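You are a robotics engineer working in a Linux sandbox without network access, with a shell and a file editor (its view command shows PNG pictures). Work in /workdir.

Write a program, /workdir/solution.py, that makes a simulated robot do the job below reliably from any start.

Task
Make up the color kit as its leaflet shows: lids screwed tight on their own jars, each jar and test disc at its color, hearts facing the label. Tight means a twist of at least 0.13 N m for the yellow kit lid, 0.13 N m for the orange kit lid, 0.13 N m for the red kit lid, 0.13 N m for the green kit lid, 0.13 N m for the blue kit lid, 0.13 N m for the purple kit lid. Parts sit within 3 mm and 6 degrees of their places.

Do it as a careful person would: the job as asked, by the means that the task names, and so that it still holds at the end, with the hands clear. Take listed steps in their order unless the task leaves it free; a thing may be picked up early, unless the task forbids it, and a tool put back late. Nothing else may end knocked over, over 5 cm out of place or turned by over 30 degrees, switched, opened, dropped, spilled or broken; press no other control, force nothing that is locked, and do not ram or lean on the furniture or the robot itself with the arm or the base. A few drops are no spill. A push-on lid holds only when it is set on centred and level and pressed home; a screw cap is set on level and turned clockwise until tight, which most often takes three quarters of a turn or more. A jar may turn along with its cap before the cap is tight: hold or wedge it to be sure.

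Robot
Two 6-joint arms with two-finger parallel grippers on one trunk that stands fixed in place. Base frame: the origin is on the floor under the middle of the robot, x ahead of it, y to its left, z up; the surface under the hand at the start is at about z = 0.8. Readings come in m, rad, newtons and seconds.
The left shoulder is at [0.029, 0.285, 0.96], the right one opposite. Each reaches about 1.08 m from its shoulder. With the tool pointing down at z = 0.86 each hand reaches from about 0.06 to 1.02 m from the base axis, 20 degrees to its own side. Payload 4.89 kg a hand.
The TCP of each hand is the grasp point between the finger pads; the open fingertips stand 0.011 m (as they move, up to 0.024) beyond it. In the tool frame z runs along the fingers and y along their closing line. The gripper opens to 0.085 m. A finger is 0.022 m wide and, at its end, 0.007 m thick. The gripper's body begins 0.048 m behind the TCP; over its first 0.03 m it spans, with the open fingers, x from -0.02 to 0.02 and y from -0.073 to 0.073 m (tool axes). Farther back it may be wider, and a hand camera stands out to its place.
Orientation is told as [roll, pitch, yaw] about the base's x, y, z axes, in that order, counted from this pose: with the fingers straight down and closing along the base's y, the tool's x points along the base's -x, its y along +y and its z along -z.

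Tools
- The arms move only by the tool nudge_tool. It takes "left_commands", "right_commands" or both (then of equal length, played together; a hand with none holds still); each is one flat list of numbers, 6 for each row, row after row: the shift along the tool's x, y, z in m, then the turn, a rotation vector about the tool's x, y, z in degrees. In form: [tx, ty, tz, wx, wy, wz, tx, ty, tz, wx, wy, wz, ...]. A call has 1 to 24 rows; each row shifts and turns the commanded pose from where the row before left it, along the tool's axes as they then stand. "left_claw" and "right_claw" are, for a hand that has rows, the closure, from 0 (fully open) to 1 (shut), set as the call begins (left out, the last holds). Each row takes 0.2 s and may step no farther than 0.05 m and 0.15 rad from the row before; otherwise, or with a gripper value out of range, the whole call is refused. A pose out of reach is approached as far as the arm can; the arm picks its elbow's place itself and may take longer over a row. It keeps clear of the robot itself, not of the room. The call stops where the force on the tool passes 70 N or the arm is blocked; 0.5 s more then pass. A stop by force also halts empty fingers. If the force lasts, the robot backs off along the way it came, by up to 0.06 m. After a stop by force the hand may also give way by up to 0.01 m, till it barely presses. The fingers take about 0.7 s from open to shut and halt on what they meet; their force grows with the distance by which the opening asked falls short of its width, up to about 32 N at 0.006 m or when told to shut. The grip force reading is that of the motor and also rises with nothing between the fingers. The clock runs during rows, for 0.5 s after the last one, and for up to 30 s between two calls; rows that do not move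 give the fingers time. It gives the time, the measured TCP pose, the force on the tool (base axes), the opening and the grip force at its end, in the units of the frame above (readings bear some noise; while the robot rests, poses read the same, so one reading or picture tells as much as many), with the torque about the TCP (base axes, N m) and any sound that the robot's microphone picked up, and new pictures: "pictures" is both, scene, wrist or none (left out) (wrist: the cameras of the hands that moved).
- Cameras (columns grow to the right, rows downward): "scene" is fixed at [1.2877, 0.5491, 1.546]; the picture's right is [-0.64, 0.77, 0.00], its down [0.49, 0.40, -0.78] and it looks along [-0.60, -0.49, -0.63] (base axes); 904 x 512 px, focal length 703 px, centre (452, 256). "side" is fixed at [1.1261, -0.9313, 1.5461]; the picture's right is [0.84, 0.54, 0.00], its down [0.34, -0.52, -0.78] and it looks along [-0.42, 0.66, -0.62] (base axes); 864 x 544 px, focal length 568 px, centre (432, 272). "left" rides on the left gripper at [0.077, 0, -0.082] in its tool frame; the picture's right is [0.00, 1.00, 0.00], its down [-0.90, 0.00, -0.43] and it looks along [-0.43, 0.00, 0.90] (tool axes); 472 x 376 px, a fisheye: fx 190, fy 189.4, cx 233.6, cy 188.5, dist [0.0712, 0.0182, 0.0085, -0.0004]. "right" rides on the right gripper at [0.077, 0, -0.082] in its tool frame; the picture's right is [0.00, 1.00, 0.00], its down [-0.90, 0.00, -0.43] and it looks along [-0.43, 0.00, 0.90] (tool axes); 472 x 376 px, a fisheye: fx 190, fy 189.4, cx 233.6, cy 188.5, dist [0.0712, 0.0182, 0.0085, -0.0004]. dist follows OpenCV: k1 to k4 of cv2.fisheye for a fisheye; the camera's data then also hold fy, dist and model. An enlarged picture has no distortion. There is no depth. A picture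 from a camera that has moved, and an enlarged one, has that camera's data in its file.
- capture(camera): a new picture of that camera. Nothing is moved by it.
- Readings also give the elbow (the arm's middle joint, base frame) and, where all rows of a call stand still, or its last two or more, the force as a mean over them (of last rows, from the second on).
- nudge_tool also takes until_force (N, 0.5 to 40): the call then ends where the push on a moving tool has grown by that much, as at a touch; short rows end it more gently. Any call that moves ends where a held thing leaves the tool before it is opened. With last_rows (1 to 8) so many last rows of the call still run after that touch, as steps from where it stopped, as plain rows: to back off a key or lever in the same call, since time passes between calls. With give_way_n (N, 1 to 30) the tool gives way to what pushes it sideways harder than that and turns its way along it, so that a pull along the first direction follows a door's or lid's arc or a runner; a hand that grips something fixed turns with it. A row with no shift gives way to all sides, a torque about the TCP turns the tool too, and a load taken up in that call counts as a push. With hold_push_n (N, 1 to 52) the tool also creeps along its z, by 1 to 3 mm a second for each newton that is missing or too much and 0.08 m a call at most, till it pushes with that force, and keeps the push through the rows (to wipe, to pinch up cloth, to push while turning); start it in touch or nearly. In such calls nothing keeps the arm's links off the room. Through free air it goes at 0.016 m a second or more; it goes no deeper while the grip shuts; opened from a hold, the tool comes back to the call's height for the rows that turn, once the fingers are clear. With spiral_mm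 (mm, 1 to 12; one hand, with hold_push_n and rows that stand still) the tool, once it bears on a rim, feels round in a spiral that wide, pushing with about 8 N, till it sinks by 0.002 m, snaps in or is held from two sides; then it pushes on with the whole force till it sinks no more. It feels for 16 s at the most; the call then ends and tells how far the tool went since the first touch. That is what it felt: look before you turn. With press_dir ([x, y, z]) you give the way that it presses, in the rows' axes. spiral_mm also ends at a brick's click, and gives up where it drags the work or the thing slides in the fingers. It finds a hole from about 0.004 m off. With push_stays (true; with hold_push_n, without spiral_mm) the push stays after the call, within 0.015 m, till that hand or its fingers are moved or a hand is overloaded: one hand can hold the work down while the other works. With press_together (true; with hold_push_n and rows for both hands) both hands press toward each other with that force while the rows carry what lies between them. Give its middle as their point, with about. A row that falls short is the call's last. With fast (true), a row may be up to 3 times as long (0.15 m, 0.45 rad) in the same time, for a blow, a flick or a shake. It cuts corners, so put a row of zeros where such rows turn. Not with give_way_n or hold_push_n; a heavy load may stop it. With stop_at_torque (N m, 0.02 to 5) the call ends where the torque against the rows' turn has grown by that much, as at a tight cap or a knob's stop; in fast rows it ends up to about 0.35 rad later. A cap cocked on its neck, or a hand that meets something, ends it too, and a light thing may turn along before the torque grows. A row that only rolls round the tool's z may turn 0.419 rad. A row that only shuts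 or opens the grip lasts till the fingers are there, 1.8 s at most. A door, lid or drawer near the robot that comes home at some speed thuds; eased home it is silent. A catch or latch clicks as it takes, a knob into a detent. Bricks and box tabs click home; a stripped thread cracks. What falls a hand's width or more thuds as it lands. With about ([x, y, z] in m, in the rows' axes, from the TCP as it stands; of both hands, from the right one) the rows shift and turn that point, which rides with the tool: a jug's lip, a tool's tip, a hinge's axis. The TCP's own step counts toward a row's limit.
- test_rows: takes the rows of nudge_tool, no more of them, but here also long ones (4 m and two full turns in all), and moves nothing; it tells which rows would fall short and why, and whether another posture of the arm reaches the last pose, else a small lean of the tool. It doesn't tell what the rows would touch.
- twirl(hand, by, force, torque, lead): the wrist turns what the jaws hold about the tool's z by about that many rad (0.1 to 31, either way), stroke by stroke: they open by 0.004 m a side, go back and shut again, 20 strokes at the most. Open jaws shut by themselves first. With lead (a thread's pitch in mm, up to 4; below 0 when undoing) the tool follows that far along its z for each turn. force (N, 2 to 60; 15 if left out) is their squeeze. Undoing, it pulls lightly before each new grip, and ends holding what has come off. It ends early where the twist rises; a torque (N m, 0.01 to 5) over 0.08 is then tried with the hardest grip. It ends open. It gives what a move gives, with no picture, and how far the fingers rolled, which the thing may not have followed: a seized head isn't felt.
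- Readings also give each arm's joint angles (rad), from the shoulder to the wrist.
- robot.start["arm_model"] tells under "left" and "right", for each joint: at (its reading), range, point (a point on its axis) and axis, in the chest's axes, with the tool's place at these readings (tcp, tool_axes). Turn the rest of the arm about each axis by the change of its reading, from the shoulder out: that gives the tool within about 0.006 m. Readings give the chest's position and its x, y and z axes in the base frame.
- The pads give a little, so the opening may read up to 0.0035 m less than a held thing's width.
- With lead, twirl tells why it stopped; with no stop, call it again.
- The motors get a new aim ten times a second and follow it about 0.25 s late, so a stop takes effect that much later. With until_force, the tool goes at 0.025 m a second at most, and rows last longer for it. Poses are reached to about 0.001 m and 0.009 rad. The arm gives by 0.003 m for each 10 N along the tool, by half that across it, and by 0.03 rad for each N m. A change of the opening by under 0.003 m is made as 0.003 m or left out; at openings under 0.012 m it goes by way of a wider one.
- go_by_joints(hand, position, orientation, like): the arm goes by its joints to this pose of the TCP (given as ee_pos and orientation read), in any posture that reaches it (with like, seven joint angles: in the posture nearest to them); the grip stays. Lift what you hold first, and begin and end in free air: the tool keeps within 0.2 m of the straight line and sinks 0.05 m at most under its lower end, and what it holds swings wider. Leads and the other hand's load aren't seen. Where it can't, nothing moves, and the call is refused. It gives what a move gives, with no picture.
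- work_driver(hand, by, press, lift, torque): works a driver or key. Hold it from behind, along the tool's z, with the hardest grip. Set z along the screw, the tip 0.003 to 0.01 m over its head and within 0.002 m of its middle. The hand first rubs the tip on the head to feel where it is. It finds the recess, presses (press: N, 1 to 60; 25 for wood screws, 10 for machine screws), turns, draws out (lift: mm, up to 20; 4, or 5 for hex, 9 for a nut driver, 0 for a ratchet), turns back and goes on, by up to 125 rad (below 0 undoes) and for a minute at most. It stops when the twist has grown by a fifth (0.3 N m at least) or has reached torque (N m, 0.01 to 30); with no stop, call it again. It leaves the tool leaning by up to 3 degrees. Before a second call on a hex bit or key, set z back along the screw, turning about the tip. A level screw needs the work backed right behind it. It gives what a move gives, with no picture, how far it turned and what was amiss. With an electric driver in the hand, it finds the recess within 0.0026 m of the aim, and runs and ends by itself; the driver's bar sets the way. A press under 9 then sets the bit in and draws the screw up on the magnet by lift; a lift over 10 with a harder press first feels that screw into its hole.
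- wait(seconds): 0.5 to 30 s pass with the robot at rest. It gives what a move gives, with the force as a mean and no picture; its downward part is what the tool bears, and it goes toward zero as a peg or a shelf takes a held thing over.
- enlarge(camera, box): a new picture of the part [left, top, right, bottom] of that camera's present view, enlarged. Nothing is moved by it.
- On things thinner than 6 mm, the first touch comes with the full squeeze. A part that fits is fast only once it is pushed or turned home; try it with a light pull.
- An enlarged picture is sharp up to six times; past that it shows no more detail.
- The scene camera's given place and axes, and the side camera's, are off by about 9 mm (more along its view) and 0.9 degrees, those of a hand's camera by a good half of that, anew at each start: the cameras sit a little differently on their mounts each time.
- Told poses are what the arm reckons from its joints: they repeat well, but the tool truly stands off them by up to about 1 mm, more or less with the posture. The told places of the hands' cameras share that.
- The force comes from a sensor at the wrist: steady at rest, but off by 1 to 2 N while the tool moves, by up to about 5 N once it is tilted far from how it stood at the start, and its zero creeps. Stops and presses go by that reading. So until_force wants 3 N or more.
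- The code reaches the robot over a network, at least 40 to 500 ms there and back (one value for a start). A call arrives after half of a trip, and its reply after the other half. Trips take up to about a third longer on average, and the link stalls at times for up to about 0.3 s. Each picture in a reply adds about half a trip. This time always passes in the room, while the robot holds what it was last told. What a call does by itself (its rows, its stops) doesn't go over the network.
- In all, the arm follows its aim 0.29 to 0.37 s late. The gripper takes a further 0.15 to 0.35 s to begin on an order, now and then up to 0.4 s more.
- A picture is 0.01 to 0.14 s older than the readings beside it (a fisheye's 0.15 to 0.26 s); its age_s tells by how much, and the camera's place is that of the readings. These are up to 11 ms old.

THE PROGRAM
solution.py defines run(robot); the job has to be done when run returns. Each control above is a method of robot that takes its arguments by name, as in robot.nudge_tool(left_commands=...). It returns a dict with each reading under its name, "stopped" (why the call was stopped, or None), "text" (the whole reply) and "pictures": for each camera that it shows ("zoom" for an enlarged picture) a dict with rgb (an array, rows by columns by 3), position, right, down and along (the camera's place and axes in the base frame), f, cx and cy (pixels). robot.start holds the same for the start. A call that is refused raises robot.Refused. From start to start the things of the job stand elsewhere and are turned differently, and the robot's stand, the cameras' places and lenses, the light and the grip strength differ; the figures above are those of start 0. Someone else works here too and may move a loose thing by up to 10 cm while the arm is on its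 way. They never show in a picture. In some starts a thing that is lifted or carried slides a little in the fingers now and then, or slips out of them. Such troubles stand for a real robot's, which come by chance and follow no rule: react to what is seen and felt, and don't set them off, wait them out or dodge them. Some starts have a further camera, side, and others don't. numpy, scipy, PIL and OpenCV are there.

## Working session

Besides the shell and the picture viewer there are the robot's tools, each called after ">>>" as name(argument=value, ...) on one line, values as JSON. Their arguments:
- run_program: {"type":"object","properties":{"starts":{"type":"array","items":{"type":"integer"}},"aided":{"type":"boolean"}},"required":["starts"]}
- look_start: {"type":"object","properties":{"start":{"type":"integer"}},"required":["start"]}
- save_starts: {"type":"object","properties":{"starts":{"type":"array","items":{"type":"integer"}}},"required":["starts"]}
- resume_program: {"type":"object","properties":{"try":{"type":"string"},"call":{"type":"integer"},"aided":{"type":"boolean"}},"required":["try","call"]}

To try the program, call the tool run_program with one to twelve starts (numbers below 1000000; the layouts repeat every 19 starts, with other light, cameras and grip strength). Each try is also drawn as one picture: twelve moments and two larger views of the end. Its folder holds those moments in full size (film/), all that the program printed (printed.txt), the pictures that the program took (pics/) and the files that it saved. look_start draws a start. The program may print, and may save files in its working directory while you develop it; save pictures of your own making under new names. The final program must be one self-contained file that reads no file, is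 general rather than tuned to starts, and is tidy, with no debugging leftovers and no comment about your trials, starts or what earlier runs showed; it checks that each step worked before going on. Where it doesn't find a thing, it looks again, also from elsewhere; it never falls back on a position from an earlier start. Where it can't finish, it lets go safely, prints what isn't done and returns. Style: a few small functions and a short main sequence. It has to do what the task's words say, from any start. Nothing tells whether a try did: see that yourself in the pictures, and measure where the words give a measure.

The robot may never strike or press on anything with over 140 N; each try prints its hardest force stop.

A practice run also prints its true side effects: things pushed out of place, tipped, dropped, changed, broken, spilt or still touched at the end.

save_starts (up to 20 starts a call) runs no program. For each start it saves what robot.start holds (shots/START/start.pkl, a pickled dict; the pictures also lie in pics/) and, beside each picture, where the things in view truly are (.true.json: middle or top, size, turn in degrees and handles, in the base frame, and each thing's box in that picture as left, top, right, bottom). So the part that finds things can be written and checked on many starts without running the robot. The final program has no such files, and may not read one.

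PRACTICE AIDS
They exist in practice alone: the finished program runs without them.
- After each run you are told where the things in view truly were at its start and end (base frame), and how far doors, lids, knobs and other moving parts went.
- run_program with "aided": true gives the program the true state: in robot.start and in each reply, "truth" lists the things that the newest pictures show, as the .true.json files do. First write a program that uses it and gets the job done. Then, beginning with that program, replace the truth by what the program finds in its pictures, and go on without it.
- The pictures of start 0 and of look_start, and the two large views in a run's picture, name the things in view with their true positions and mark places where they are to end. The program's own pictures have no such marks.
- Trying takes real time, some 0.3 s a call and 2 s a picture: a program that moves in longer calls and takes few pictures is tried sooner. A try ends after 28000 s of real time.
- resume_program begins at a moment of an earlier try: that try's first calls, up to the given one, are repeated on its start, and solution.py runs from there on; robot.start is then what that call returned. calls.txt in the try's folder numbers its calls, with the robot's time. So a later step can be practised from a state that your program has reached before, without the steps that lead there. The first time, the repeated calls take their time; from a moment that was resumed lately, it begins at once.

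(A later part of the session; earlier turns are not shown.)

View /workdir/v/m.png

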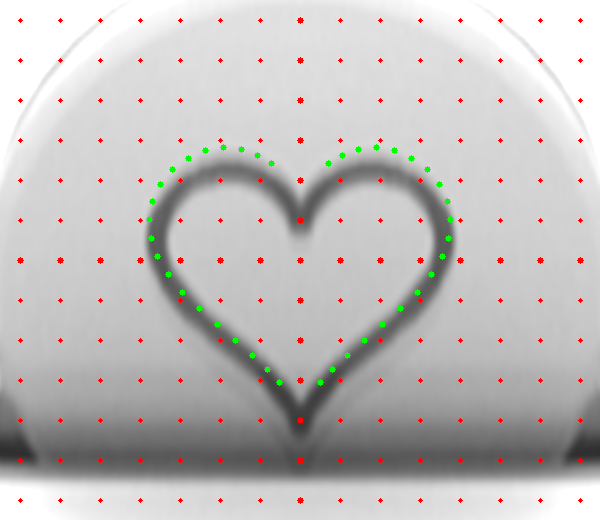

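```bash
cd /workdir; ls; ls dev; wc -l dev/p1.py dev/p2.py dev/p3.py; cat dev/p1.py
```

```text
dev
pics
runs
shots
solution.py
start0
v
build.sh
c1.py
c2.py
c3.py
c4.py
c5.py
c6.py
c7.py
core.py
core_old.py
cs.py
d1.py
dbg.py
e1.py
e2.py
ed.py
f1.py
f2.py
f3.py
f4.py
f5.py
hooks.py
k2.py
k3.py
kin.py
lib0.py
mont.py
o1.py
p1.py
p2.py
p3.py
rect.py
t1.py
t10.py
t2.py
t3.py
t4.py
t5.py
t6.py
t7.py
t8.py
t9.py
x1.py
x2.py
  325 dev/p1.py
  289 dev/p2.py
  211 dev/p3.py
  825 total
"""Makes up the color kit as its leaflet shows: jars, lids, test discs, graphite block and bottle.

The hand cameras are calibrated on the rack's labels. Each part is then found, measured, carried
to its place and checked there; a part that is not in its place is found and placed again.
"""
import itertools
from collections import namedtuple

import cv2
import numpy as np
from scipy.optimize import least_squares
from scipy.spatial.distance import cdist
from scipy.spatial.transform import Rotation

UP = np.array([0.0, 0.0, 1.0])
LEVEL = np.eye(3)
TOOL_DOWN = np.diag([-1.0, 1.0, -1.0])
CAMERA_ON_HAND = np.array([-0.077, 0.0, 0.082])
FULL_OPENING = 0.085
TABLE_TOP = 0.8
CARRY_HEIGHT = 0.93
TIGHT = 0.13
ATTEMPTS = 4

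# Hue from, hue to (degrees) and least saturation of each color, in the leaflet's order.
HUES = {'purple': (262, 325, 0.2), 'blue': (214, 245, 0.3), 'green': (85, 155, 0.22),
        'red': (-14, 13, 0.45), 'orange': (20, 39, 0.56), 'yellow': (42, 68, 0.4)}

# The rack's frame lies in the middle of its top; x points from a label to its jar.
RACK_TOP = TABLE_TOP + 0.021
RACK_HALF = np.array([0.085, 0.116])
POCKETS = {'purple': (-0.025, -0.028), 'blue': (-0.025, 0.028), 'green': (-0.025, 0.084),
           'red': (0.054, -0.028), 'orange': (0.054, 0.028), 'yellow': (0.054, 0.084)}
LABELS = {color: np.array([x - 0.048, y, 0.0]) for color, (x, y) in POCKETS.items()}


class Trouble(Exception):
    """A step did not work out."""


# ---------------------------------------------------------------- geometry

class Frame(namedtuple('Frame', 'centre axes')):
    """Where a thing is: its middle, and its axes as columns."""

    def point(self, local):
        return self.centre + np.asarray(local) @ self.axes.T

    def local(self, points):
        return (points - self.centre) @ self.axes

    def carry(self, inner):
        return Frame(self.point(inner.centre), self.axes @ inner.axes)

    def inverse(self):
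        return Frame(-self.centre @ self.axes, self.axes.T)

    def shifted(self, shift):
        return Frame(self.centre + shift, self.axes)

    def at_height(self, z):
        return self.shifted((z - self.centre[2]) * UP)

    @property
    def axis(self):
        return self.axes[:, 2]

    @property
    def lean(self):
        return lean_to(self.axis)

    @property
    def tilt(self):
        return np.linalg.norm(self.lean)

    @property
    def yaw(self):
        x, y, _ = turn(-self.lean) @ self.axes[:, 0]
        return np.arctan2(y, x)


def unit(vector):
    return vector / np.linalg.norm(vector)


def turn(rotvec):
    return Rotation.from_rotvec(rotvec).as_matrix()


def heading(angle):
    return np.array([np.cos(angle), np.sin(angle), 0.0])


def wrap(angle, period=2 * np.pi):
    return (angle + period / 2) % period - period / 2


def lean_to(axis):
    """The shortest rotation vector that takes the vertical to this axis."""
    normal = np.cross(UP, axis)
    return normal / max(np.linalg.norm(normal), 1e-9) * np.arccos(np.clip(axis[2], -1, 1))


def pose(place, yaw=0.0, lean=(0.0, 0.0, 0.0)):
    return Frame(np.asarray(place, float), turn(lean) @ turn(yaw * UP))


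def facing(axis, toward):
    """Axes with z along this axis and x turned toward that direction."""
    y = unit(np.cross(axis, toward))
    return np.c_[np.cross(y, axis), y, axis]


def level_grid(centre, half, step):
    x, y = (np.arange(-h, h, step) for h in half)
    return centre + x[:, None, None] * LEVEL[0] + y[None, :, None] * LEVEL[1]


# ---------------------------------------------------------------- outlines
# An outline lists pieces: a color (None for the part's own), and rows of a point and its outward direction.

def arc(radius, z, first, last, outward=None):
    angles = np.radians(np.arange(first, last + 1, 7))
    ring = np.c_[np.cos(angles), np.sin(angles), 0 * angles]
    return np.c_[ring * radius + z * UP, ring if outward is None else np.tile(outward, (len(ring), 1))]


def edge(first, last, outward):
    return np.c_[np.linspace(first, last, 10), np.tile(outward, (10, 1))]


def flanks(radius, low, high):
    return np.vstack([edge((0, s * radius, low), (0, s * radius, high), (0, s, 0)) for s in (-1, 1)])


def rectangle(centre, x, y):
    rows = [edge((s * x, -0.8 * y, 0), (s * x, 0.8 * y, 0), (s, 0, 0)) for s in (-1, 1)]
    rows += [edge((-0.8 * x, s * y, 0), (0.8 * x, s * y, 0), (0, s, 0)) for s in (-1, 1)]
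    return np.vstack(rows) + np.r_[centre, 0, 0, 0]


LABEL_OUTLINE = [(None, rectangle((0, -0.011, 0), 0.006, 0.011)), ('white', rectangle((0, 0.011, 0), 0.006, 0.011))]


# ---------------------------------------------------------------- pictures

class View:
    """A hand camera's picture, white-balanced, with the camera's corrected place."""

    def __init__(self, picture, gains, mount):
        self.data = picture
        self.rgb = np.clip(picture['rgb'] * (gains / 255), 0, 1).astype(np.float32)
        self.remount(mount)

    def remount(self, mount):
        told = np.array([self.data[k] for k in ('right', 'down', 'along')]).T
        self.eye = Frame(self.data['position'] + told @ mount[:3], told @ turn(mount[3:]))
        return self

    def project(self, points):
        lens, seen = self.data, self.eye.local(points)
        if 'dist' in lens:
            off_axis = np.maximum(np.hypot(seen[..., 0], seen[..., 1]), 1e-9)
            angle = np.arctan2(off_axis, seen[..., 2])
            scale = angle * np.polyval(np.r_[lens['dist'][::-1], 1], angle ** 2) / off_axis
        else:
            scale = 1 / np.maximum(seen[..., 2], 1e-3)
        focus, middle = (lens['f'], lens.get('fy', lens['f'])), (lens['cx'] - 0.5, lens['cy'] - 0.5)
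        return seen[..., :2] * scale[..., None] * focus + middle

    def pixels_per_metre(self, points):
        return self.data['f'] / self.eye.local(points)[..., 2]

    def sample(self, points):
        return pixels_at(self.rgb, self.project(points))


def pixels_at(image, uv):
    return cv2.remap(image, uv.astype(np.float32), None, cv2.INTER_LINEAR)


def white_balance(picture):
    """Channel gains that make the table, the commonest near-neutral surface, gray."""
    points = level_grid((0.72, 0.1, TABLE_TOP), (0.28, 0.5), 0.004)
    rgb = cv2.blur(View(picture, np.ones(3), np.zeros(6)).sample(points), (2, 2)).reshape(-1, 3)
    chroma = np.log(rgb[(rgb.min(1) > 0.2) & (rgb.max(1) < 0.96)])
    chroma -= chroma.mean(1, keepdims=True)
    gray = np.zeros(3)
    for radius in (0.3, 0.15, 0.1, 0.06, 0.04):
        near = np.linalg.norm(chroma - gray, axis=1) < radius
        if near.any():
            gray = np.median(chroma[near], 0)
    return np.exp(-gray)


def color_mask(rgb, color):
    hue, saturation, value = cv2.split(cv2.cvtColor(rgb, cv2.COLOR_RGB2HSV))
    if color == 'white':
        return (saturation < 0.22) & (value > 0.35)
    if color == 'graphite':
        return (saturation * value < 0.09) & (value < 0.36) & (value > 0)
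    low, high, least = HUES[color]
    bright = value > (0.4 if color in ('orange', 'yellow') else 0.15)
    return ((hue - low) % 360 < high - low) & (saturation > least) & bright


def patches(mask, points, least, most):
    """Frames, with y along their length, of the mask's patches whose (width, length) in mm lies in this range."""
    count, labels, stats, _ = cv2.connectedComponentsWithStats(mask.astype(np.uint8))
    for number in range(1, count):
        if stats[number, cv2.CC_STAT_AREA] > 30:
            inside = points[labels == number]
            frame = Frame(inside.mean(0), facing(UP, np.r_[np.linalg.eigh(np.cov(inside[:, :2].T))[1][:, 0], 0]))
            size = 1000 * np.ptp(frame.local(inside)[:, :2], axis=0)
            if np.all(size > least) and np.all(size < most):
                yield frame


def outline_samples(view, outline, color, guess):
    """A function that gives, for changes of the guess, the pixels just inside and outside the outline."""
    layers = [(cv2.GaussianBlur(np.dstack([view.rgb, color_mask(view.rgb, shade or color)]), (0, 0), 0.8), rows)
              for shade, rows in outline]
    scale = view.pixels_per_metre(guess.centre)

    def samples(changes, gap):
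        centres, axes = guess.centre + changes[:, None, :3], (guess.axes @ turn(changes[:, 3:])).transpose(0, 2, 1)
        for image, rows in layers:
            uv = view.project(centres + rows[:, :3] @ axes)
            out = view.project(centres + (rows[:, :3] + 1e-4 * rows[:, 3:]) @ axes) - uv
            out *= max(gap * scale, 1.0) / (np.linalg.norm(out, axis=-1, keepdims=True) + 1e-9)
            yield pixels_at(image, uv - out), pixels_at(image, uv + out)
    return samples


def likeness(inner, outer):
    """Near 1 where the inside is evenly of the wanted color and the outside is not."""
    shade = inner[..., :3].mean(1, keepdims=True)
    near, far = (np.linalg.norm(side[..., :3] - shade, axis=-1) for side in (inner, outer))
    return ((far - near) / (far + near + 0.08) * inner[..., 3]).mean(1)


def contrast(inner, outer):
    return np.sqrt(np.linalg.norm((inner - outer)[..., :3], axis=-1)).mean(1)


def fit_outline(view, outline, color, guess, spread, count=300):
    """The frame near the guess in which the outline best follows the picture, and each piece's score (0 to 1).

    A cross-entropy search over shift and turn, from coarse color regions down to sharp edges.
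    """
    samples = outline_samples(view, outline, color, guess)
    random, mean, cover = np.random.default_rng(0), np.zeros(6), np.diag(np.square(spread))
    for measure, gaps in ((likeness, np.geomspace(0.0025, 0.0004, 28)), (contrast, [0.0003] * 14)):
        for gap in gaps:
            changes = random.multivariate_normal(mean, cover, count, check_valid='ignore')
            scores = np.mean([measure(*pair) for pair in samples(changes, gap)], 0)
            scores -= 0.001 * np.square(changes / np.maximum(spread, 1e-6)).sum(1)
            best = changes[np.argsort(-scores)[:count // 8]]
            cover, mean = (cover + (best - mean).T @ (best - mean) / len(best)) / 2, best.mean(0)
        cover *= 9
    scores = [likeness(*pair)[0] for pair in samples(mean[None], 0.0006)]
    return Frame(guess.centre + mean[:3], guess.axes @ turn(mean[3:])), scores


# ---------------------------------------------------------------- the rack

def rack_at(x, y, yaw):
    return pose((x, y, RACK_TOP), yaw)


def spot_rack(view):
    """The rack's rough frame, from the pattern that the colored halves of its labels make."""
    points = level_grid((0.62, 0.0, RACK_TOP), (0.3, 0.4), 0.001)
    rgb = view.sample(points)
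    found = {c: [complex(*p.centre[:2]) for p in patches(color_mask(rgb, c), points, (4, 10), (19, 31))]
             for c in LABELS}
    model = {c: complex(x, y - 0.011) for c, (x, y, _) in LABELS.items()}
    best = []
    for a, b in itertools.combinations(LABELS, 2):
        for p, q in itertools.product(found[a], found[b]):
            spin = (q - p) / (model[b] - model[a])
            if abs(abs(spin) - 1) < 0.08:
                pairs = [(model[c], r) for c in LABELS for r in found[c]
                         if abs(p + spin * (model[c] - model[a]) - r) < 0.006]
                best = max(best, pairs, key=len)
    if len(best) < 4:
        return None
    model, seen = np.array(best).T
    yaw = np.angle(np.vdot(model - model.mean(), seen - seen.mean()))
    centre = seen.mean() - np.exp(1j * yaw) * model.mean()
    return rack_at(centre.real, centre.imag, yaw)


def read_labels(view, rack):
    """Pixels of the middles of those labels that show clearly near their places on this rack."""
    marks = {}
    for color, place in LABELS.items():
        guess = Frame(rack.point(place), rack.axes)
        label, scores = fit_outline(view, LABEL_OUTLINE, color, guess, [0.002, 0.002, 0.001, 0, 0, 0.01], 120)
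        if min(scores) > 0.3:
            marks[color] = view.project(label.centre)
    return marks


def label_errors(view, rack, marks):
    """How far the seen labels lie from the rack's, in mm."""
    points = rack.point([LABELS[color] for color in marks])
    return ((view.project(points) - list(marks.values())) * 1000 / view.pixels_per_metre(points)[:, None]).ravel()


def fit_rack(view, rack, marks):
    fit = least_squares(lambda x: label_errors(view, rack_at(*x), marks), [*rack.centre[:2], rack.yaw],
                        loss='soft_l1', f_scale=0.3, x_scale=0.01)
    return rack_at(*fit.x)


def fit_mount(sightings, rack):
    """The camera's true seat on the hand, from pictures of the labels, and the misfit in mm."""
    def errors(x):
        seen = [label_errors(view.remount(x[3:]), rack_at(*x[:3]), marks) for view, marks in sightings]
        return np.concatenate(seen + [x[3:6] / 0.05, x[6:] / 0.1])

    fit = least_squares(errors, np.r_[rack.centre[:2], rack.yaw, np.zeros(6)],
                        loss='soft_l1', f_scale=0.3, x_scale=0.01)
    return fit.x[3:], np.sqrt(np.mean(fit.fun ** 2))
```

```bash
cd /workdir; cat dev/p2.py
```

```text
def off_rack(rack, points):
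    """How far these points lie beside the rack."""
    return np.linalg.norm(np.maximum(np.abs(rack.local(points)[..., :2]) - RACK_HALF, 0), axis=-1)


# ---------------------------------------------------------------- the parts

def grip(tips, width, yaw=180, pitch=0, roll=0):
    """The hand in a part's frame, with its fingertips at this point. They swing on an arc as they shut."""
    reach = np.sqrt(0.0575 ** 2 - (width / 2 - 0.0055) ** 2) - 0.0335
    axes = turn(np.radians(yaw) * UP) @ turn(np.radians([roll, pitch, 0]))
    return Frame(tips + reach * axes[:, 2], axes)


class Part:
    """A part of the kit. Its z is its axis; its x points to the eye and, in the rack, to the label."""
    spread = (0.004, 0.004, 0.0015, 0.15, 0.15, 0.01)
    least_score, margin, play = 0.4, 0.04, 0.015
    shows_in_hand = True

    def __init__(self, color):
        self.color = color

    def __str__(self):
        return f'{self.color} {type(self).__name__.lower()}'

    def seat(self, rack):
        return rack.carry(pose(self.seat_offset + np.r_[POCKETS[self.color], 0], np.pi))

    def guesses(self, patch, eye):
        """The frames in which the part may stand to make this patch of color."""
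        return [self.seen_from(pose(patch.centre).at_height(self.rest_height), eye)]

    def seen_from(self, frame, eye):
        return Frame(frame.centre, facing(frame.axis, eye - frame.centre))

    def is_it(self, view, frame):
        return True

    def colored(self, view, points):
        return color_mask(view.sample(points), self.color)

    def view_yaw(self, frame, side):
        return 0.0

    def stances(self, frame, side):
        """Frames of the part to lay the grip on, the preferred ones first."""
        yaws = sorted(np.radians(np.arange(-45, 135, 15)) * side, key=abs)
        return [pose(frame.centre, yaw + np.pi, frame.lean) for yaw in yaws]

    def sits(self, frame, seat):
        shift = seat.local(frame.centre)
        return np.hypot(*shift[:2]) < 0.0025 and abs(shift[2]) < 0.004 and frame.tilt < np.radians(5)


class Jar(Part):
    outline = [(None, np.vstack([arc(0.0157, 0.0022, 110, 250), arc(0.0163, 0.014, -56, 56)]))]
    rest_height, patch_height, patch_size = 0.818, 0.824, ((22, 26), (46, 58))
    least_score = 0.22
    seat_offset = np.array([0, 0, 0.007])
    width = 0.037
    grip = grip((0, 0, -0.0016), width)

    def is_it(self, view, frame):
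        return self.colored(view, frame.point(level_grid(0.008 * UP, (0.005, 0.005), 0.0005))).mean() > 0.7


class Lid(Part):
    outline = [(None, arc(0.0163, 0.005, 0, 359))]
    rest_height, patch_height, patch_size = 0.809, 0.814, ((22, 26), (46, 58))
    seat_offset = np.array([0, 0, 0.0214])
    width = 0.038
    grip = grip((0, 0, -0.0032), width)

    def is_it(self, view, frame):
        return self.colored(view, frame.point(level_grid(0.005 * UP, (0.005, 0.005), 0.0005))).mean() < 0.5


class Disc(Part):
    outline = [(None, arc(0.01587, 0.001, -10, 190)[:, [2, 0, 1, 5, 3, 4]])]
    rest_height, patch_height, patch_size = 0.826, 0.831, ((2, 20), (36, 44))
    spread = (0.004, 0.004, 0.001, 0.001, 0.04, 0.1)
    least_score, play, shows_in_hand = 0.22, 0.012, False
    seat_offset = np.array([-0.037, 0, 0.006])
    width = 0.002
    grip = grip((0, 0, 0.002), width, yaw=90)

    def guesses(self, patch, eye):
        return [self.seen_from(patch.at_height(self.rest_height), eye)]

    def seen_from(self, frame, eye):
        return frame if frame.local(eye)[0] > 0 else frame.carry(pose(np.zeros(3), np.pi))

    def view_yaw(self, frame, side):
        return frame.yaw + np.pi

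    def stances(self, frame, side):
        return [pose(frame.point((0, 0, -0.015)) + 0.015 * UP, frame.yaw)]

    def sits(self, frame, seat):
        return np.linalg.norm(frame.centre - seat.centre) < 0.004 and abs(wrap(frame.yaw - seat.yaw)) < 0.1


class Block(Part):
    outline = [(None, rectangle((0, 0, 0.006), 0.0347, 0.0058))]
    rest_height, patch_height, patch_size = 0.812, 0.815, ((7, 58), (34, 100))
    spread = (0.004, 0.004, 0.001, 0.02, 0.02, 0.1)
    margin, shows_in_hand = 0.055, False
    width = 0.012
    grip = grip((-0.013, 0, 0.0015), width, pitch=15, roll=-7)

    def seat(self, rack):
        return rack.carry(pose((-0.030, -0.0881, 0.003), np.pi))

    def guesses(self, patch, eye):
        return [pose(patch.centre, patch.yaw + np.pi / 2).at_height(self.rest_height)]

    def seen_from(self, frame, eye):
        return frame

    def view_yaw(self, frame, side):
        return side * np.pi / 2

    def stances(self, frame, side):
        return [pose(frame.centre, wrap(frame.yaw, np.pi) + np.pi)]

    def sits(self, frame, seat):
        return super().sits(frame, seat) and abs(wrap(frame.yaw - seat.yaw, np.pi)) < 0.08


class Bottle(Part):
    outline = [(None, np.vstack([flanks(0.0136, -0.022, 0.004), arc(0.0125, -0.0283, -49, 49, -UP)])),
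               (None, arc(0.0119, 0.0155, -49, 49, UP)), ('white', arc(0.0112, 0.0283, 110, 250))]
    rest_height, patch_height, patch_size = 0.833, 0.824, ((12, 22), (40, 75))
    spread = (0.005, 0.005, 0.002, 0.15, 0.15, 0.01)
    margin = 0.05
    width = 0.0276
    grip = grip((0, 0, -0.006), width, pitch=-30)

    def seat(self, rack):
        return rack.carry(pose((0.0478, -0.0878, 0.018), np.pi))

    def view_yaw(self, frame, side):
        return side * np.pi / 2

    def stances(self, frame, side):
        return [pose(frame.centre, side * yaw + np.pi, frame.lean) for yaw in np.radians([40, 55, 25])]


def candidates(view, rack, part):
    """Patches of the part's color and size that the camera sees fairly steeply, the nearest first."""
    points = level_grid(rack.at_height(part.patch_height).centre, (0.22, 0.55), 0.001)
    mask = cv2.morphologyEx(part.colored(view, points).astype(np.uint8), cv2.MORPH_CLOSE, np.ones((3, 3)))
    cv2.drawContours(mask, cv2.findContours(mask, cv2.RETR_EXTERNAL, cv2.CHAIN_APPROX_SIMPLE)[0], -1, 1, -1)
    found = [(np.linalg.norm((patch.centre - view.eye.centre)[:2]), patch)
             for patch in patches(mask, points, *part.patch_size)]
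    return [patch for distance, patch in sorted(found, key=lambda pair: pair[0]) if distance < 0.32]


def clutter(view, rack, frame):
    """Points of the things that stand round a part."""
    points = level_grid(frame.at_height(RACK_TOP).centre, (0.09, 0.09), 0.003)
    rgb = view.sample(points)
    taken = np.any([color_mask(rgb, color) for color in [*HUES, 'graphite']], 0) | (off_rack(rack, points) == 0)
    return points[taken & (np.linalg.norm((points - frame.centre)[..., :2], axis=-1) > 0.032)]


def rank_grasps(part, frame, side, obstacles):
    """Poses of the hand on the part, by the room for the fingers and by how level they close."""
    def merit(hand):
        fingers = hand.point([(x, y, -0.02) for x in (-0.011, 0.011) for y in (-0.034, 0.034)])
        room = cdist(fingers[:, :2], obstacles[:, :2]).min(initial=0.025)
        return round(room - 0.1 * abs(hand.axes[2, 1]), 2)

    return sorted((stance.carry(part.grip) for stance in part.stances(frame, side)), key=merit, reverse=True)


# ---------------------------------------------------------------- an arm

def hand_in(readings, side):
    """The hand's frame: at the grasp point, with z up the wrist and y along the fingers' closing line."""
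    axes = Rotation.from_euler('xyz', readings[f'{side}_orientation']).as_matrix()
    return Frame(np.array(readings[f'{side}_ee_pos']), axes)


class Arm:
    """One arm with its gripper and camera."""

    def __init__(self, robot, side, readings):
        self.robot, self.side, self.readings = robot, side, readings
        self.sign = 1 if side == 'left' else -1
        self.base = np.array(robot.start['arm_model'][side]['point'][0][:2])
        self.first_picture, self.first_hand = robot.start['pictures'][side], hand_in(robot.start, side)
        self.gains, self.mount = white_balance(self.first_picture), np.zeros(6)

    def call(self, tool, **args):
        reply = getattr(self.robot, tool)(**args)
        self.readings.update(reply)
        return reply

    def read(self, name):
        return np.array(self.readings[f'{self.side}_{name}'])

    @property
    def hand(self):
        return hand_in(self.readings, self.side)

    @property
    def middle_yaw(self):
        """The hand's yaw with the wrist in the middle of its range."""
        return -self.sign * self.read('joint angles')[0]

    def play(self, rows, opening=None, **options):
        """Runs rows, in as many calls as they need; returns why they were stopped, or None."""
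        if opening is not None:
            options[f'{self.side}_claw'] = float(np.clip(1 - opening / FULL_OPENING, 0, 1))
        for first in range(0, len(rows), 24):
            options[f'{self.side}_commands'] = np.ravel(rows[first:first + 24]).astype(float).tolist()
            stopped = self.call('nudge_tool', **options)['stopped']
            if stopped:
                return stopped
        return None

    def rows_through(self, legs, swing):
        """Rows that take the hand through (pose, step length) legs without overwinding the wrist."""
        def numbers(frame, near):
            return np.r_[frame.centre, near + wrap(frame.yaw - near), frame.lean]

        rows, axes = [], self.hand.axes @ TOOL_DOWN
        last = numbers(self.hand, self.middle_yaw + self.sign * self.read('joint angles')[6])
        for goal, step in legs:
            change = numbers(goal, self.middle_yaw) - last
            length = max(np.linalg.norm(change[:3]) / step, (abs(change[3]) + np.linalg.norm(change[4:])) / swing)
            count = max(1, int(np.ceil(length)))
            for _ in range(count):
                last = last + change / count
                ahead = pose(last[:3], last[3], last[4:]).axes @ TOOL_DOWN
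                rows.append(np.r_[axes.T @ change[:3] / count, Rotation.from_matrix(axes.T @ ahead).as_rotvec(True)])
                axes = ahead
        return rows

    def move(self, goal, opening=None):
        """Goes straight to a pose through free air."""
        for _ in range(2):
            rows = self.rows_through([(goal, 0.045)], 0.3) + [np.zeros(6)]
            stopped = self.play(rows, opening, fast=bool(np.linalg.norm(np.array(rows)[:, 3:], axis=1).max() > 8.5))
            if not stopped:
                return
            if 'left the tool' not in stopped:
                break
        raise Trouble(f'the {self.side} arm was stopped: {stopped}')

    def feel(self, *legs):
        """Goes slowly through (pose, step length) legs; tells whether the hand touched something."""
        return bool(self.play(self.rows_through(legs, 0.1), until_force=4))

    def set_fingers(self, opening):
        self.play([np.zeros(6)], opening)

    def rise(self, height):
        if self.hand.centre[2] < height - 0.01:
            self.move(self.hand.at_height(height))

    def travel(self, goal, opening=None):
        """Goes to a pose over the things on the table."""
        self.rise(goal.centre[2])
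        if self.hand.centre[2] > goal.centre[2] + 0.06:
            self.move(goal.at_height(self.hand.centre[2]), opening)
        self.move(goal, opening)

    def park(self):
        self.travel(pose((0.42, self.sign * 0.48, 1.15)))

    def look(self):
        return View(self.call('capture', camera=self.side)['pictures'][self.side], self.gains, self.mount)

    def zoom(self, points, margin):
        """An enlarged picture that holds these points and a margin round them."""
        lens, ride = dict(self.first_picture), self.hand.axes @ self.first_hand.axes.T
        lens.update({k: ride @ lens[k] for k in ('right', 'down', 'along')}, position=self.hand.point(CAMERA_ON_HAND))
        points = np.reshape(points, (-1, 3))
        uv = View(lens, self.gains, self.mount).project(points)
        pad = margin * lens['f'] / np.linalg.norm(points.mean(0) - lens['position'])
        size = np.array(lens['rgb'].shape[1::-1])
        box = np.r_[np.clip(uv.min(0) - pad, 0, size - 40), np.clip(uv.max(0) + pad, 40, size)]
        reply = self.call('enlarge', camera=self.side, box=box.round().astype(int).tolist())
        return View(reply['pictures']['zoom'], self.gains, self.mount)
```

```bash
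cd /workdir; cat dev/p3.py; cat dev/build.sh dev/hooks.py dev/x1.py dev/x2.py dev/ed.py
```

```text
# ---------------------------------------------------------------- the job

class Job:
    """The two arms, of which one works at a time, and what is known of the rack."""

    def __init__(self, robot):
        readings = dict(robot.start)
        self.arms = {side: Arm(robot, side, readings) for side in ('left', 'right')}
        self.arm, self.rack = None, None
        self.lookouts = list(LOOKOUTS)

    def use(self, side):
        """Hands the table over to this arm."""
        arm = self.arms[side]
        if arm is not self.arm:
            self.arms['right' if side == 'left' else 'left'].park()
            self.arm = arm
        return arm

    def labels(self):
        return self.rack.point(list(LABELS.values()))

    def search_rack(self):
        """Finds the rack roughly, from where the hand is or else from higher up."""
        for x, y in (None, None), (0.65, 0.0), (0.55, 0.12), (0.75, -0.1), (0.5, -0.1):
            if x is not None:
                self.arm.travel(pose((x, y, 1.1)))
            rack = spot_rack(self.arm.look())
            if rack:
                self.rack = rack
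                return
        raise Trouble('the rack is not in sight')

    def calibrate(self):
        """Learns how the working arm's camera sits on its hand, from five views of the labels."""
        for _ in range(4):
            self.search_rack()
            sightings = []
            for yaw, y, z in (0, 0, 1.02), (np.pi / 2, 0, 0.9), (0, 0.07, 0.92), (0, -0.07, 0.92), (-np.pi / 2, 0, 0.9):
                self.arm.travel(pose(self.labels().mean(0) + 0.047 * heading(yaw) + (0, y, 0), yaw).at_height(z))
                view = self.arm.zoom(self.labels(), 0.035)
                self.rack = spot_rack(view) or self.rack
                sightings.append((view, read_labels(view, self.rack)))
            if all(len(marks) >= 4 for _, marks in sightings):
                mount, misfit = fit_mount(sightings, self.rack)
                if misfit < 0.3:
                    self.arm.mount = mount
                    return
        raise Trouble(f'the {self.arm.side} camera could not be calibrated')

    def read_rack(self):
        """Measures the rack exactly, from where no jar or disc hides its labels."""
        for z in CARRY_HEIGHT, CARRY_HEIGHT, 0.98, 1.04:
            self.arm.travel(self.rack.carry(pose((0.037, 0.028, z - RACK_TOP))))
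            view = self.arm.zoom(self.labels(), 0.035)
            marks = read_labels(view, self.rack)
            if len(marks) >= 3:
                self.rack = fit_rack(view, self.rack, marks)
                if np.abs(label_errors(view, self.rack, marks)).mean() < 0.4:
                    return
            self.search_rack()
        raise Trouble('the labels of the rack cannot be read')

    def sight(self, part, guesses):
        """The frame near one of these guesses that fits an enlarged picture best, and its score; 1 or more is good."""
        view = self.arm.zoom(guesses[0].centre, part.margin)
        fits = [fit_outline(view, part.outline, part.color, part.seen_from(guess, view.eye.centre), part.spread)
                for guess in guesses]
        return max(((frame, part.is_it(view, frame) * np.mean(scores) / part.least_score) for frame, scores in fits),
                   key=lambda fit: fit[1])

    def side_of(self, frame):
        return 1 if frame.centre[1] > self.rack.centre[1] or not off_rack(self.rack, frame.centre) else -1

    def inspect(self, part, guess):
        """Measures a part from close by."""
        yaw = part.view_yaw(guess, self.side_of(guess))
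        self.arm.travel(pose(guess.centre - 0.045 * heading(yaw) + 0.085 * UP, yaw), opening=0.07)
        frame, score = self.sight(part, [guess])
        return frame if score > 1 else None

    def search(self, part):
        """The part's rough frame and the clutter round it, from the first lookout that shows it."""
        for lookout in list(self.lookouts):
            x, y, z, yaw = lookout
            arm = self.use('left' if y > 0 else 'right')
            arm.travel(pose(self.rack.centre + (x, y, 0), yaw).at_height(z), opening=FULL_OPENING)
            view = arm.look()
            fits = [self.sight(part, part.guesses(patch, view.eye.centre))
                    for patch in candidates(view, self.rack, part)[:5]]
            frame, score = max(fits, key=lambda fit: fit[1], default=(None, 0))
            if score > 1:
                self.lookouts.sort(key=lambda other: other is not lookout)
                return frame, clutter(view, self.rack, frame)
        raise Trouble('not found')

    def pick(self, part, attempt):
        """Finds a part and lifts it with the arm that has the shorter way; returns the hand's pose at the grasp."""
        rough, obstacles = self.search(part)
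        ends = [rough.centre[:2], part.seat(self.rack).centre[:2]]
        arm = self.use(min(self.arms.values(), key=lambda arm: cdist([arm.base], ends).max()).side)
        frame = self.inspect(part, rough)
        if not frame:
            raise Trouble('gone from where it was seen')
        grasps = rank_grasps(part, frame, self.side_of(frame), obstacles)
        grasp = grasps[2 * attempt % len(grasps)]
        above = grasp.shifted(0.055 * grasp.axis)
        arm.move(above, opening=part.width + part.play)
        if arm.feel((above, 0.004), (grasp, 0.004)) and np.linalg.norm(arm.hand.centre - grasp.centre) > 0.002:
            raise Trouble('the fingers met something')
        arm.set_fingers(0)
        arm.move(arm.hand.shifted(0.04 * UP))
        self.check_hold(part)
        return grasp

    def check_hold(self, part):
        width = self.arm.read('gripper_width')
        if not max(part.width - 0.004, 0.0005) < width < part.width + 0.003:
            raise Trouble('not in the fingers')

    def insert(self, part):
        """Lowers the held part into its seat; tells whether it went all the way down."""
        arm, held = self.arm, part.grip
        self.read_rack()
        seat = part.seat(self.rack)
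        arm.move(seat.carry(held).shifted(0.04 * UP))
        self.check_hold(part)
        if part.shows_in_hand:
            frame, score = self.sight(part, [arm.hand.carry(held.inverse())])
            if score > 0.6:
                held = part.seen_from(frame, arm.hand.point(CAMERA_ON_HAND)).inverse().carry(arm.hand)
        goal = seat.carry(held)
        arm.feel(*[(goal.shifted(z * UP), step) for z, step in ((0.036, 0.004), (0.012, 0.004), (-0.006, 0.002))])
        return arm.hand.centre[2] < goal.centre[2] + 0.0025

    def let_go(self, part):
        self.arm.set_fingers(part.width + 0.009)
        self.arm.move(self.arm.hand.shifted(0.045 * self.arm.hand.axis))

    def put(self, part, attempt):
        """Takes a part to its seat; one that will not go in is set back."""
        grasp = self.pick(part, attempt)
        for _ in range(3):
            if self.insert(part):
                return self.let_go(part)
        self.arm.travel(grasp.at_height(CARRY_HEIGHT))
        self.arm.feel((grasp, 0.004))
        self.let_go(part)
        raise Trouble('it does not go into its place')

    def seated(self, part):
        """The part's frame if it sits in its place."""
        self.read_rack()
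        seat = part.seat(self.rack)
        frame = self.inspect(part, seat)
        return frame if frame and part.sits(frame, seat) else None

    def stroke(self, lid, frame, press):
        """Turns a lid clockwise under the fingertips, whose push also keeps the jar from turning; returns the twist."""
        arm = self.arm
        top = pose(frame.point((0, 0, 0.029)), arm.middle_yaw + np.radians(162))
        arm.move(top.shifted(0.012 * UP), opening=0.024)
        if not arm.feel((top.shifted(0.008 * UP), 0.004), (top.shifted(-0.008 * UP), 0.002)):
            raise Trouble('the lid is gone')
        arm.play([np.zeros(6)] * 2, hold_push_n=press)
        stopped = arm.play([(0, 0, 0, 0, 0, 18)] * 18, hold_push_n=press, stop_at_torque=0.15)
        twist = arm.read('torque')[2]
        arm.play([(0, 0, -0.025, 0, 0, 0)] * 2)
        return twist if stopped else 0.0

    def screw(self, lid):
        for press in 25, 40, 40, 48:
            frame = self.seated(lid)
            if not frame:
                raise Trouble('not on its jar')
            if self.stroke(lid, frame, press) > 1.3 * TIGHT:
                return
        raise Trouble('it does not get tight')

    def make(self, part):
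        """Puts a part in its place and checks it there; tells whether that worked."""
        for attempt in range(ATTEMPTS):
            try:
                self.put(part, attempt)
                if isinstance(part, Lid):
                    self.screw(part)
                if self.seated(part):
                    return True
                raise Trouble('not in its place')
            except Trouble as trouble:
                print(f'{part}: {trouble}')
                self.arm.set_fingers(part.width + part.play)
                self.arm.rise(CARRY_HEIGHT)
        return False


# Where the hand goes to look for parts: ahead of the rack, to its left, height and yaw.
LOOKOUTS = [(0.07, 0.25, 1.05, 0.0), (-0.05, -0.2, 1.0, 0.0), (0.0, 0.15, 1.08, 0.0), (0.08, -0.2, 1.1, 0.0)]


def run(robot):
    job = Job(robot)
    for side in 'right', 'left':
        job.use(side)
        job.calibrate()
    parts = [kind(color) for kind in (Jar, Lid, Disc) for color in HUES] + [Block('graphite'), Bottle('green')]
    undone = [part for part in parts if not job.make(part)]
    job.arm.park()
    print('Not done: ' + ', '.join(map(str, undone)) if undone else 'The kit is made up.')
#!/bin/bash
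# build.sh [extra files] -> solution.py
cd /workdir; cat dev/p1.py dev/p2.py dev/p3.py "$@" > solution.py; python3 -c "import ast;ast.parse(open('solution.py').read())"; wc -l solution.py


# ======== development hooks
import time, pickle, json
T0=time.time(); N=[0]; NP=[0]; LAST={}
np.set_printoptions(suppress=True,linewidth=250)
def fr(f): return '%s y%.1f t%.1f'%((np.array(f.centre)*1000).round(1).tolist(),np.degrees(f.yaw),np.degrees(f.tilt))
LOG=open('log.txt','w')
def log(*a): print('[%d]'%N[0],*a,file=LOG,flush=True)
_print=print
def print(*a,**k):
    _print(*a,**k)
    if 'file' not in k: _print('[%d] !!'%N[0],*a,file=LOG,flush=True)
_call=Arm.call
def call(self,tool,**args):
    r=_call(self,tool,**args); N[0]+=1; h=self.side
    if tool in('capture','enlarge'):
        pic=list(r['pictures'].values())[0]; NP[0]=N[0]
        cv2.imwrite('p%04d.png'%N[0],pic['rgb'][:,:,::-1])
        pickle.dump(dict(pic={k:v for k,v in pic.items() if k!='rgb'},gains=self.gains,mount=self.mount,side=h,rack=tuple(LAST['job'].rack or ()),readings={k:v for k,v in self.readings.items() if k not in('pictures','arm_model')}),open('p%04d.pkl'%N[0],'wb'))
        for t in r.get('truth',[]): LAST[t['name']]=t
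    else:
        opts={k:v for k,v in args.items() if k in('until_force','hold_push_n','stop_at_torque','spiral_mm')}
        extra=[x[:110] for x in r['text'].split('\n') if x and not x.startswith(('left_','right_','left j','right j','chest','clock','stopped'))]
        if tool=='wait': pass
        elif opts or r['stopped'] or extra or len(args.get(h+'_commands',[]))==6 and h+'_claw' in args:
            log('   ',h[0],list(opts.values()),fr(self.hand),'F',r[h+'_force'],'Tz',r[h+'_torque'][2],'w',r[h+'_gripper_width'],(r['stopped'] or '').replace('stopped in ','').replace(h+' hand','').replace('the force on the tool changed','F')[:40],extra or '')
    return r
Arm.call=call
_fit=fit_outline
def fit_outline(view,outline,color,guess,spread,count=300):
    f,s=_fit(view,outline,color,guess,spread,count)
    if outline is not LABEL_OUTLINE: log('    fit',color,fr(f),np.round(s,2),'d',((f.centre-guess.centre)*1000).round(1))
    return f,s
_mount=fit_mount
def fit_mount(s,r):
    m,e=_mount(s,r); log('mount',m.round(4),round(e,2),[len(k) for _,k in s]); return m,e
def tname(part):
    k=type(part).__name__
    return {'Jar':'%s kit jar','Lid':'%s kit lid','Disc':'%s test disc','Block':'%s block','Bottle':'%s kit bottle'}[k]%part.color
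def wrapm(name):
    f=getattr(Job,name)
    def g(self,*a,**k):
        LAST['job']=self
        if name=='make':
            log('==',a[0],'clock',self.arm.readings['clock'],'real %.0f'%(time.time()-T0))
            json.dump(dict(part=str(a[0]),rack=[*self.rack.centre[:2],self.rack.yaw],arm=self.arm.side,arms={s:[x.gains.tolist(),x.mount.tolist()] for s,x in self.arms.items()}),open('state%04d.json'%N[0],'w'))
        r=f(self,*a,**k)
        if name=='read_rack':
            t=LAST.get('color kit rack'); log('  rack',fr(self.rack),t and (t['centre'],t['yaw']))
        if name=='sight':
            t=LAST.get(tname(a[0])); log('  sight %.1f'%r[1],t and ('true',(np.array(t['centre'])*1000).round().tolist(),t['yaw'],t.get('tilt')) or '')
        if name=='seated': log('  seated',bool(r),r and (a[0].seat(self.rack).local(r.centre)*1000).round(1))
        if name in('insert','stroke'): log('  '+name,r)
        return r
    setattr(Job,name,g)
for n in('make','read_rack','sight','seated','insert','stroke','calibrate'): wrapm(n)
def restore(robot,state,first):
    for s in('left','right'):
        robot.start.setdefault('pictures',{})
    job=Job.__new__(Job); readings=dict(robot.start); job.arms={}; LAST['job']=job
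    for s in('left','right'):
        a=Arm.__new__(Arm); a.robot,a.side,a.readings=robot,s,readings; a.sign=1 if s=='left' else -1
        a.base=np.array([0.06,0.42*a.sign]); a.gains,a.mount=map(np.array,state['arms'][s]); job.arms[s]=a
        a.first_picture=robot.capture(camera=s)['pictures'][s]; a.first_hand=hand_in(readings,s); N[0]+=1
    N[0]+=first
    job.arm=job.arms[state['arm']]; job.rack=rack_at(*state['rack']); job.lookouts=list(LOOKOUTS)
    return job
def run(robot):
    job = Job(robot)
    for side in 'right', 'left':
        job.use(side)
        job.calibrate()
    for part in Jar('purple'),Lid('purple'),Disc('purple'),Block('graphite'),Bottle('green'):
        job.make(part)
    job.arm.park()
ATTEMPTS=1
S={0: {'part': 'purple lid', 'rack': [0.6272990077667936, 0.050176514470725984, 0.0006998772228009989], 'arm': 'left', 'arms': {'left': [[1.0017187595367432, 1.000617265701294, 0.9980571866035461], [-0.00037368711259349593, 0.0016346955222685702, -0.008187030806667803, -0.0020586687004321928, 0.009481296069313788, 0.011322612822754942]], 'right': [[0.979496419429779, 1.0051900148391724, 1.0160466432571411], [0.0020279275933378213, 0.002141514900244424, -0.0025876279589659074, -0.013726702896236953, -0.007158411516038651, 0.0008352791548503886]]}}, 6: {'part': 'graphite block', 'rack': [0.5282320689537496, -0.04804604248117821, 0.0032029355984309585], 'arm': 'right', 'arms': {'left': [[0.8879258632659912, 1.0190563201904297, 1.1060938835144043], [0.0007046806373662469, -0.0006934740937734738, -0.004843487811810573, -0.005530878454148446, 0.011177258334417054, 0.011083591372647432]], 'right': [[0.9799820184707642, 1.000638484954834, 1.0198415517807007], [0.0001916057247122375, -0.0018265375764936118, 0.0007568395062188325, 0.008937222781970585, -0.0027323550345970745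, -0.010181327921003397]]}}}

def run(robot):
    if robot.start['right_gripper_width']<0.01: return discs(restore(robot,S[6],146))
    job=restore(robot,S[0],108); arm=job.arm=job.arms['right']
    for press,deg in ((38,3),(38,3),(45,3)):
        arm.play([np.zeros(6)]*6,hold_push_n=press)
        for k in range(3):
            arm.play([(0,0,0,0,0,deg)]*2+[np.zeros(6)]*2,hold_push_n=press)
        arm.zoom(arm.hand.centre,0.05); log(LAST['purple kit jar']['yaw'])
        arm.play([(0,0,-0.006,0,0,0)]*4,until_force=40); arm.play([(0,0,0,0,0,-8)]*3)
        arm.feel((arm.hand.shifted(-0.015*UP),0.002))
    arm.play([(0,0,0,0,0,2)]*10,hold_push_n=40,stop_at_torque=0.15); print(arm.readings['text'])
def discs(job):
    arm=job.arm=job.arms['right']; home=arm.hand; X=np.array([1.,0,0]); foot=home.centre-0.0425*UP
    def see(tag):
        arm.zoom(foot+0.016*UP,0.025); t=LAST['purple test disc']; log(tag,t['centre'],t['yaw'],t['tilt'],LAST['color kit rack']['centre'])
    for th,s in ((0,0),(0,0),(0,1.2),(2,1.2),(-2,-1.2),(1,1.2),(0,-1.2),(-1,-1.2),(0,0.4),(0,-0.4)):
        arm.move(home); arm.set_fingers(0)
        Rr=turn((0,np.radians(th),0)); goal=Frame(foot+Rr@(home.centre-foot)+s/1000*X,Rr@home.axes)
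        arm.play(arm.rows_through([(goal,0.0005)],0.02)+[np.zeros(6)]*2); log(fr(arm.hand),arm.read('force'))
        arm.set_fingers(0.012); see(str((th,s))); arm.call('wait',seconds=10); N[0]+=0; see('  later')
def ed(name,*pairs):
    p=f'/workdir/dev/{name}.py'; s=open(p).read()
    for a,b in zip(pairs[::2],pairs[1::2]):
        if isinstance(a,tuple):
            i=s.index(a[0]); j=s.index(a[1],i); s=s[:i]+b+s[j:]
        else:
            assert s.count(a)==1,(name,s.count(a),a); s=s.replace(a,b)
    open(p,'w').write(s)
```

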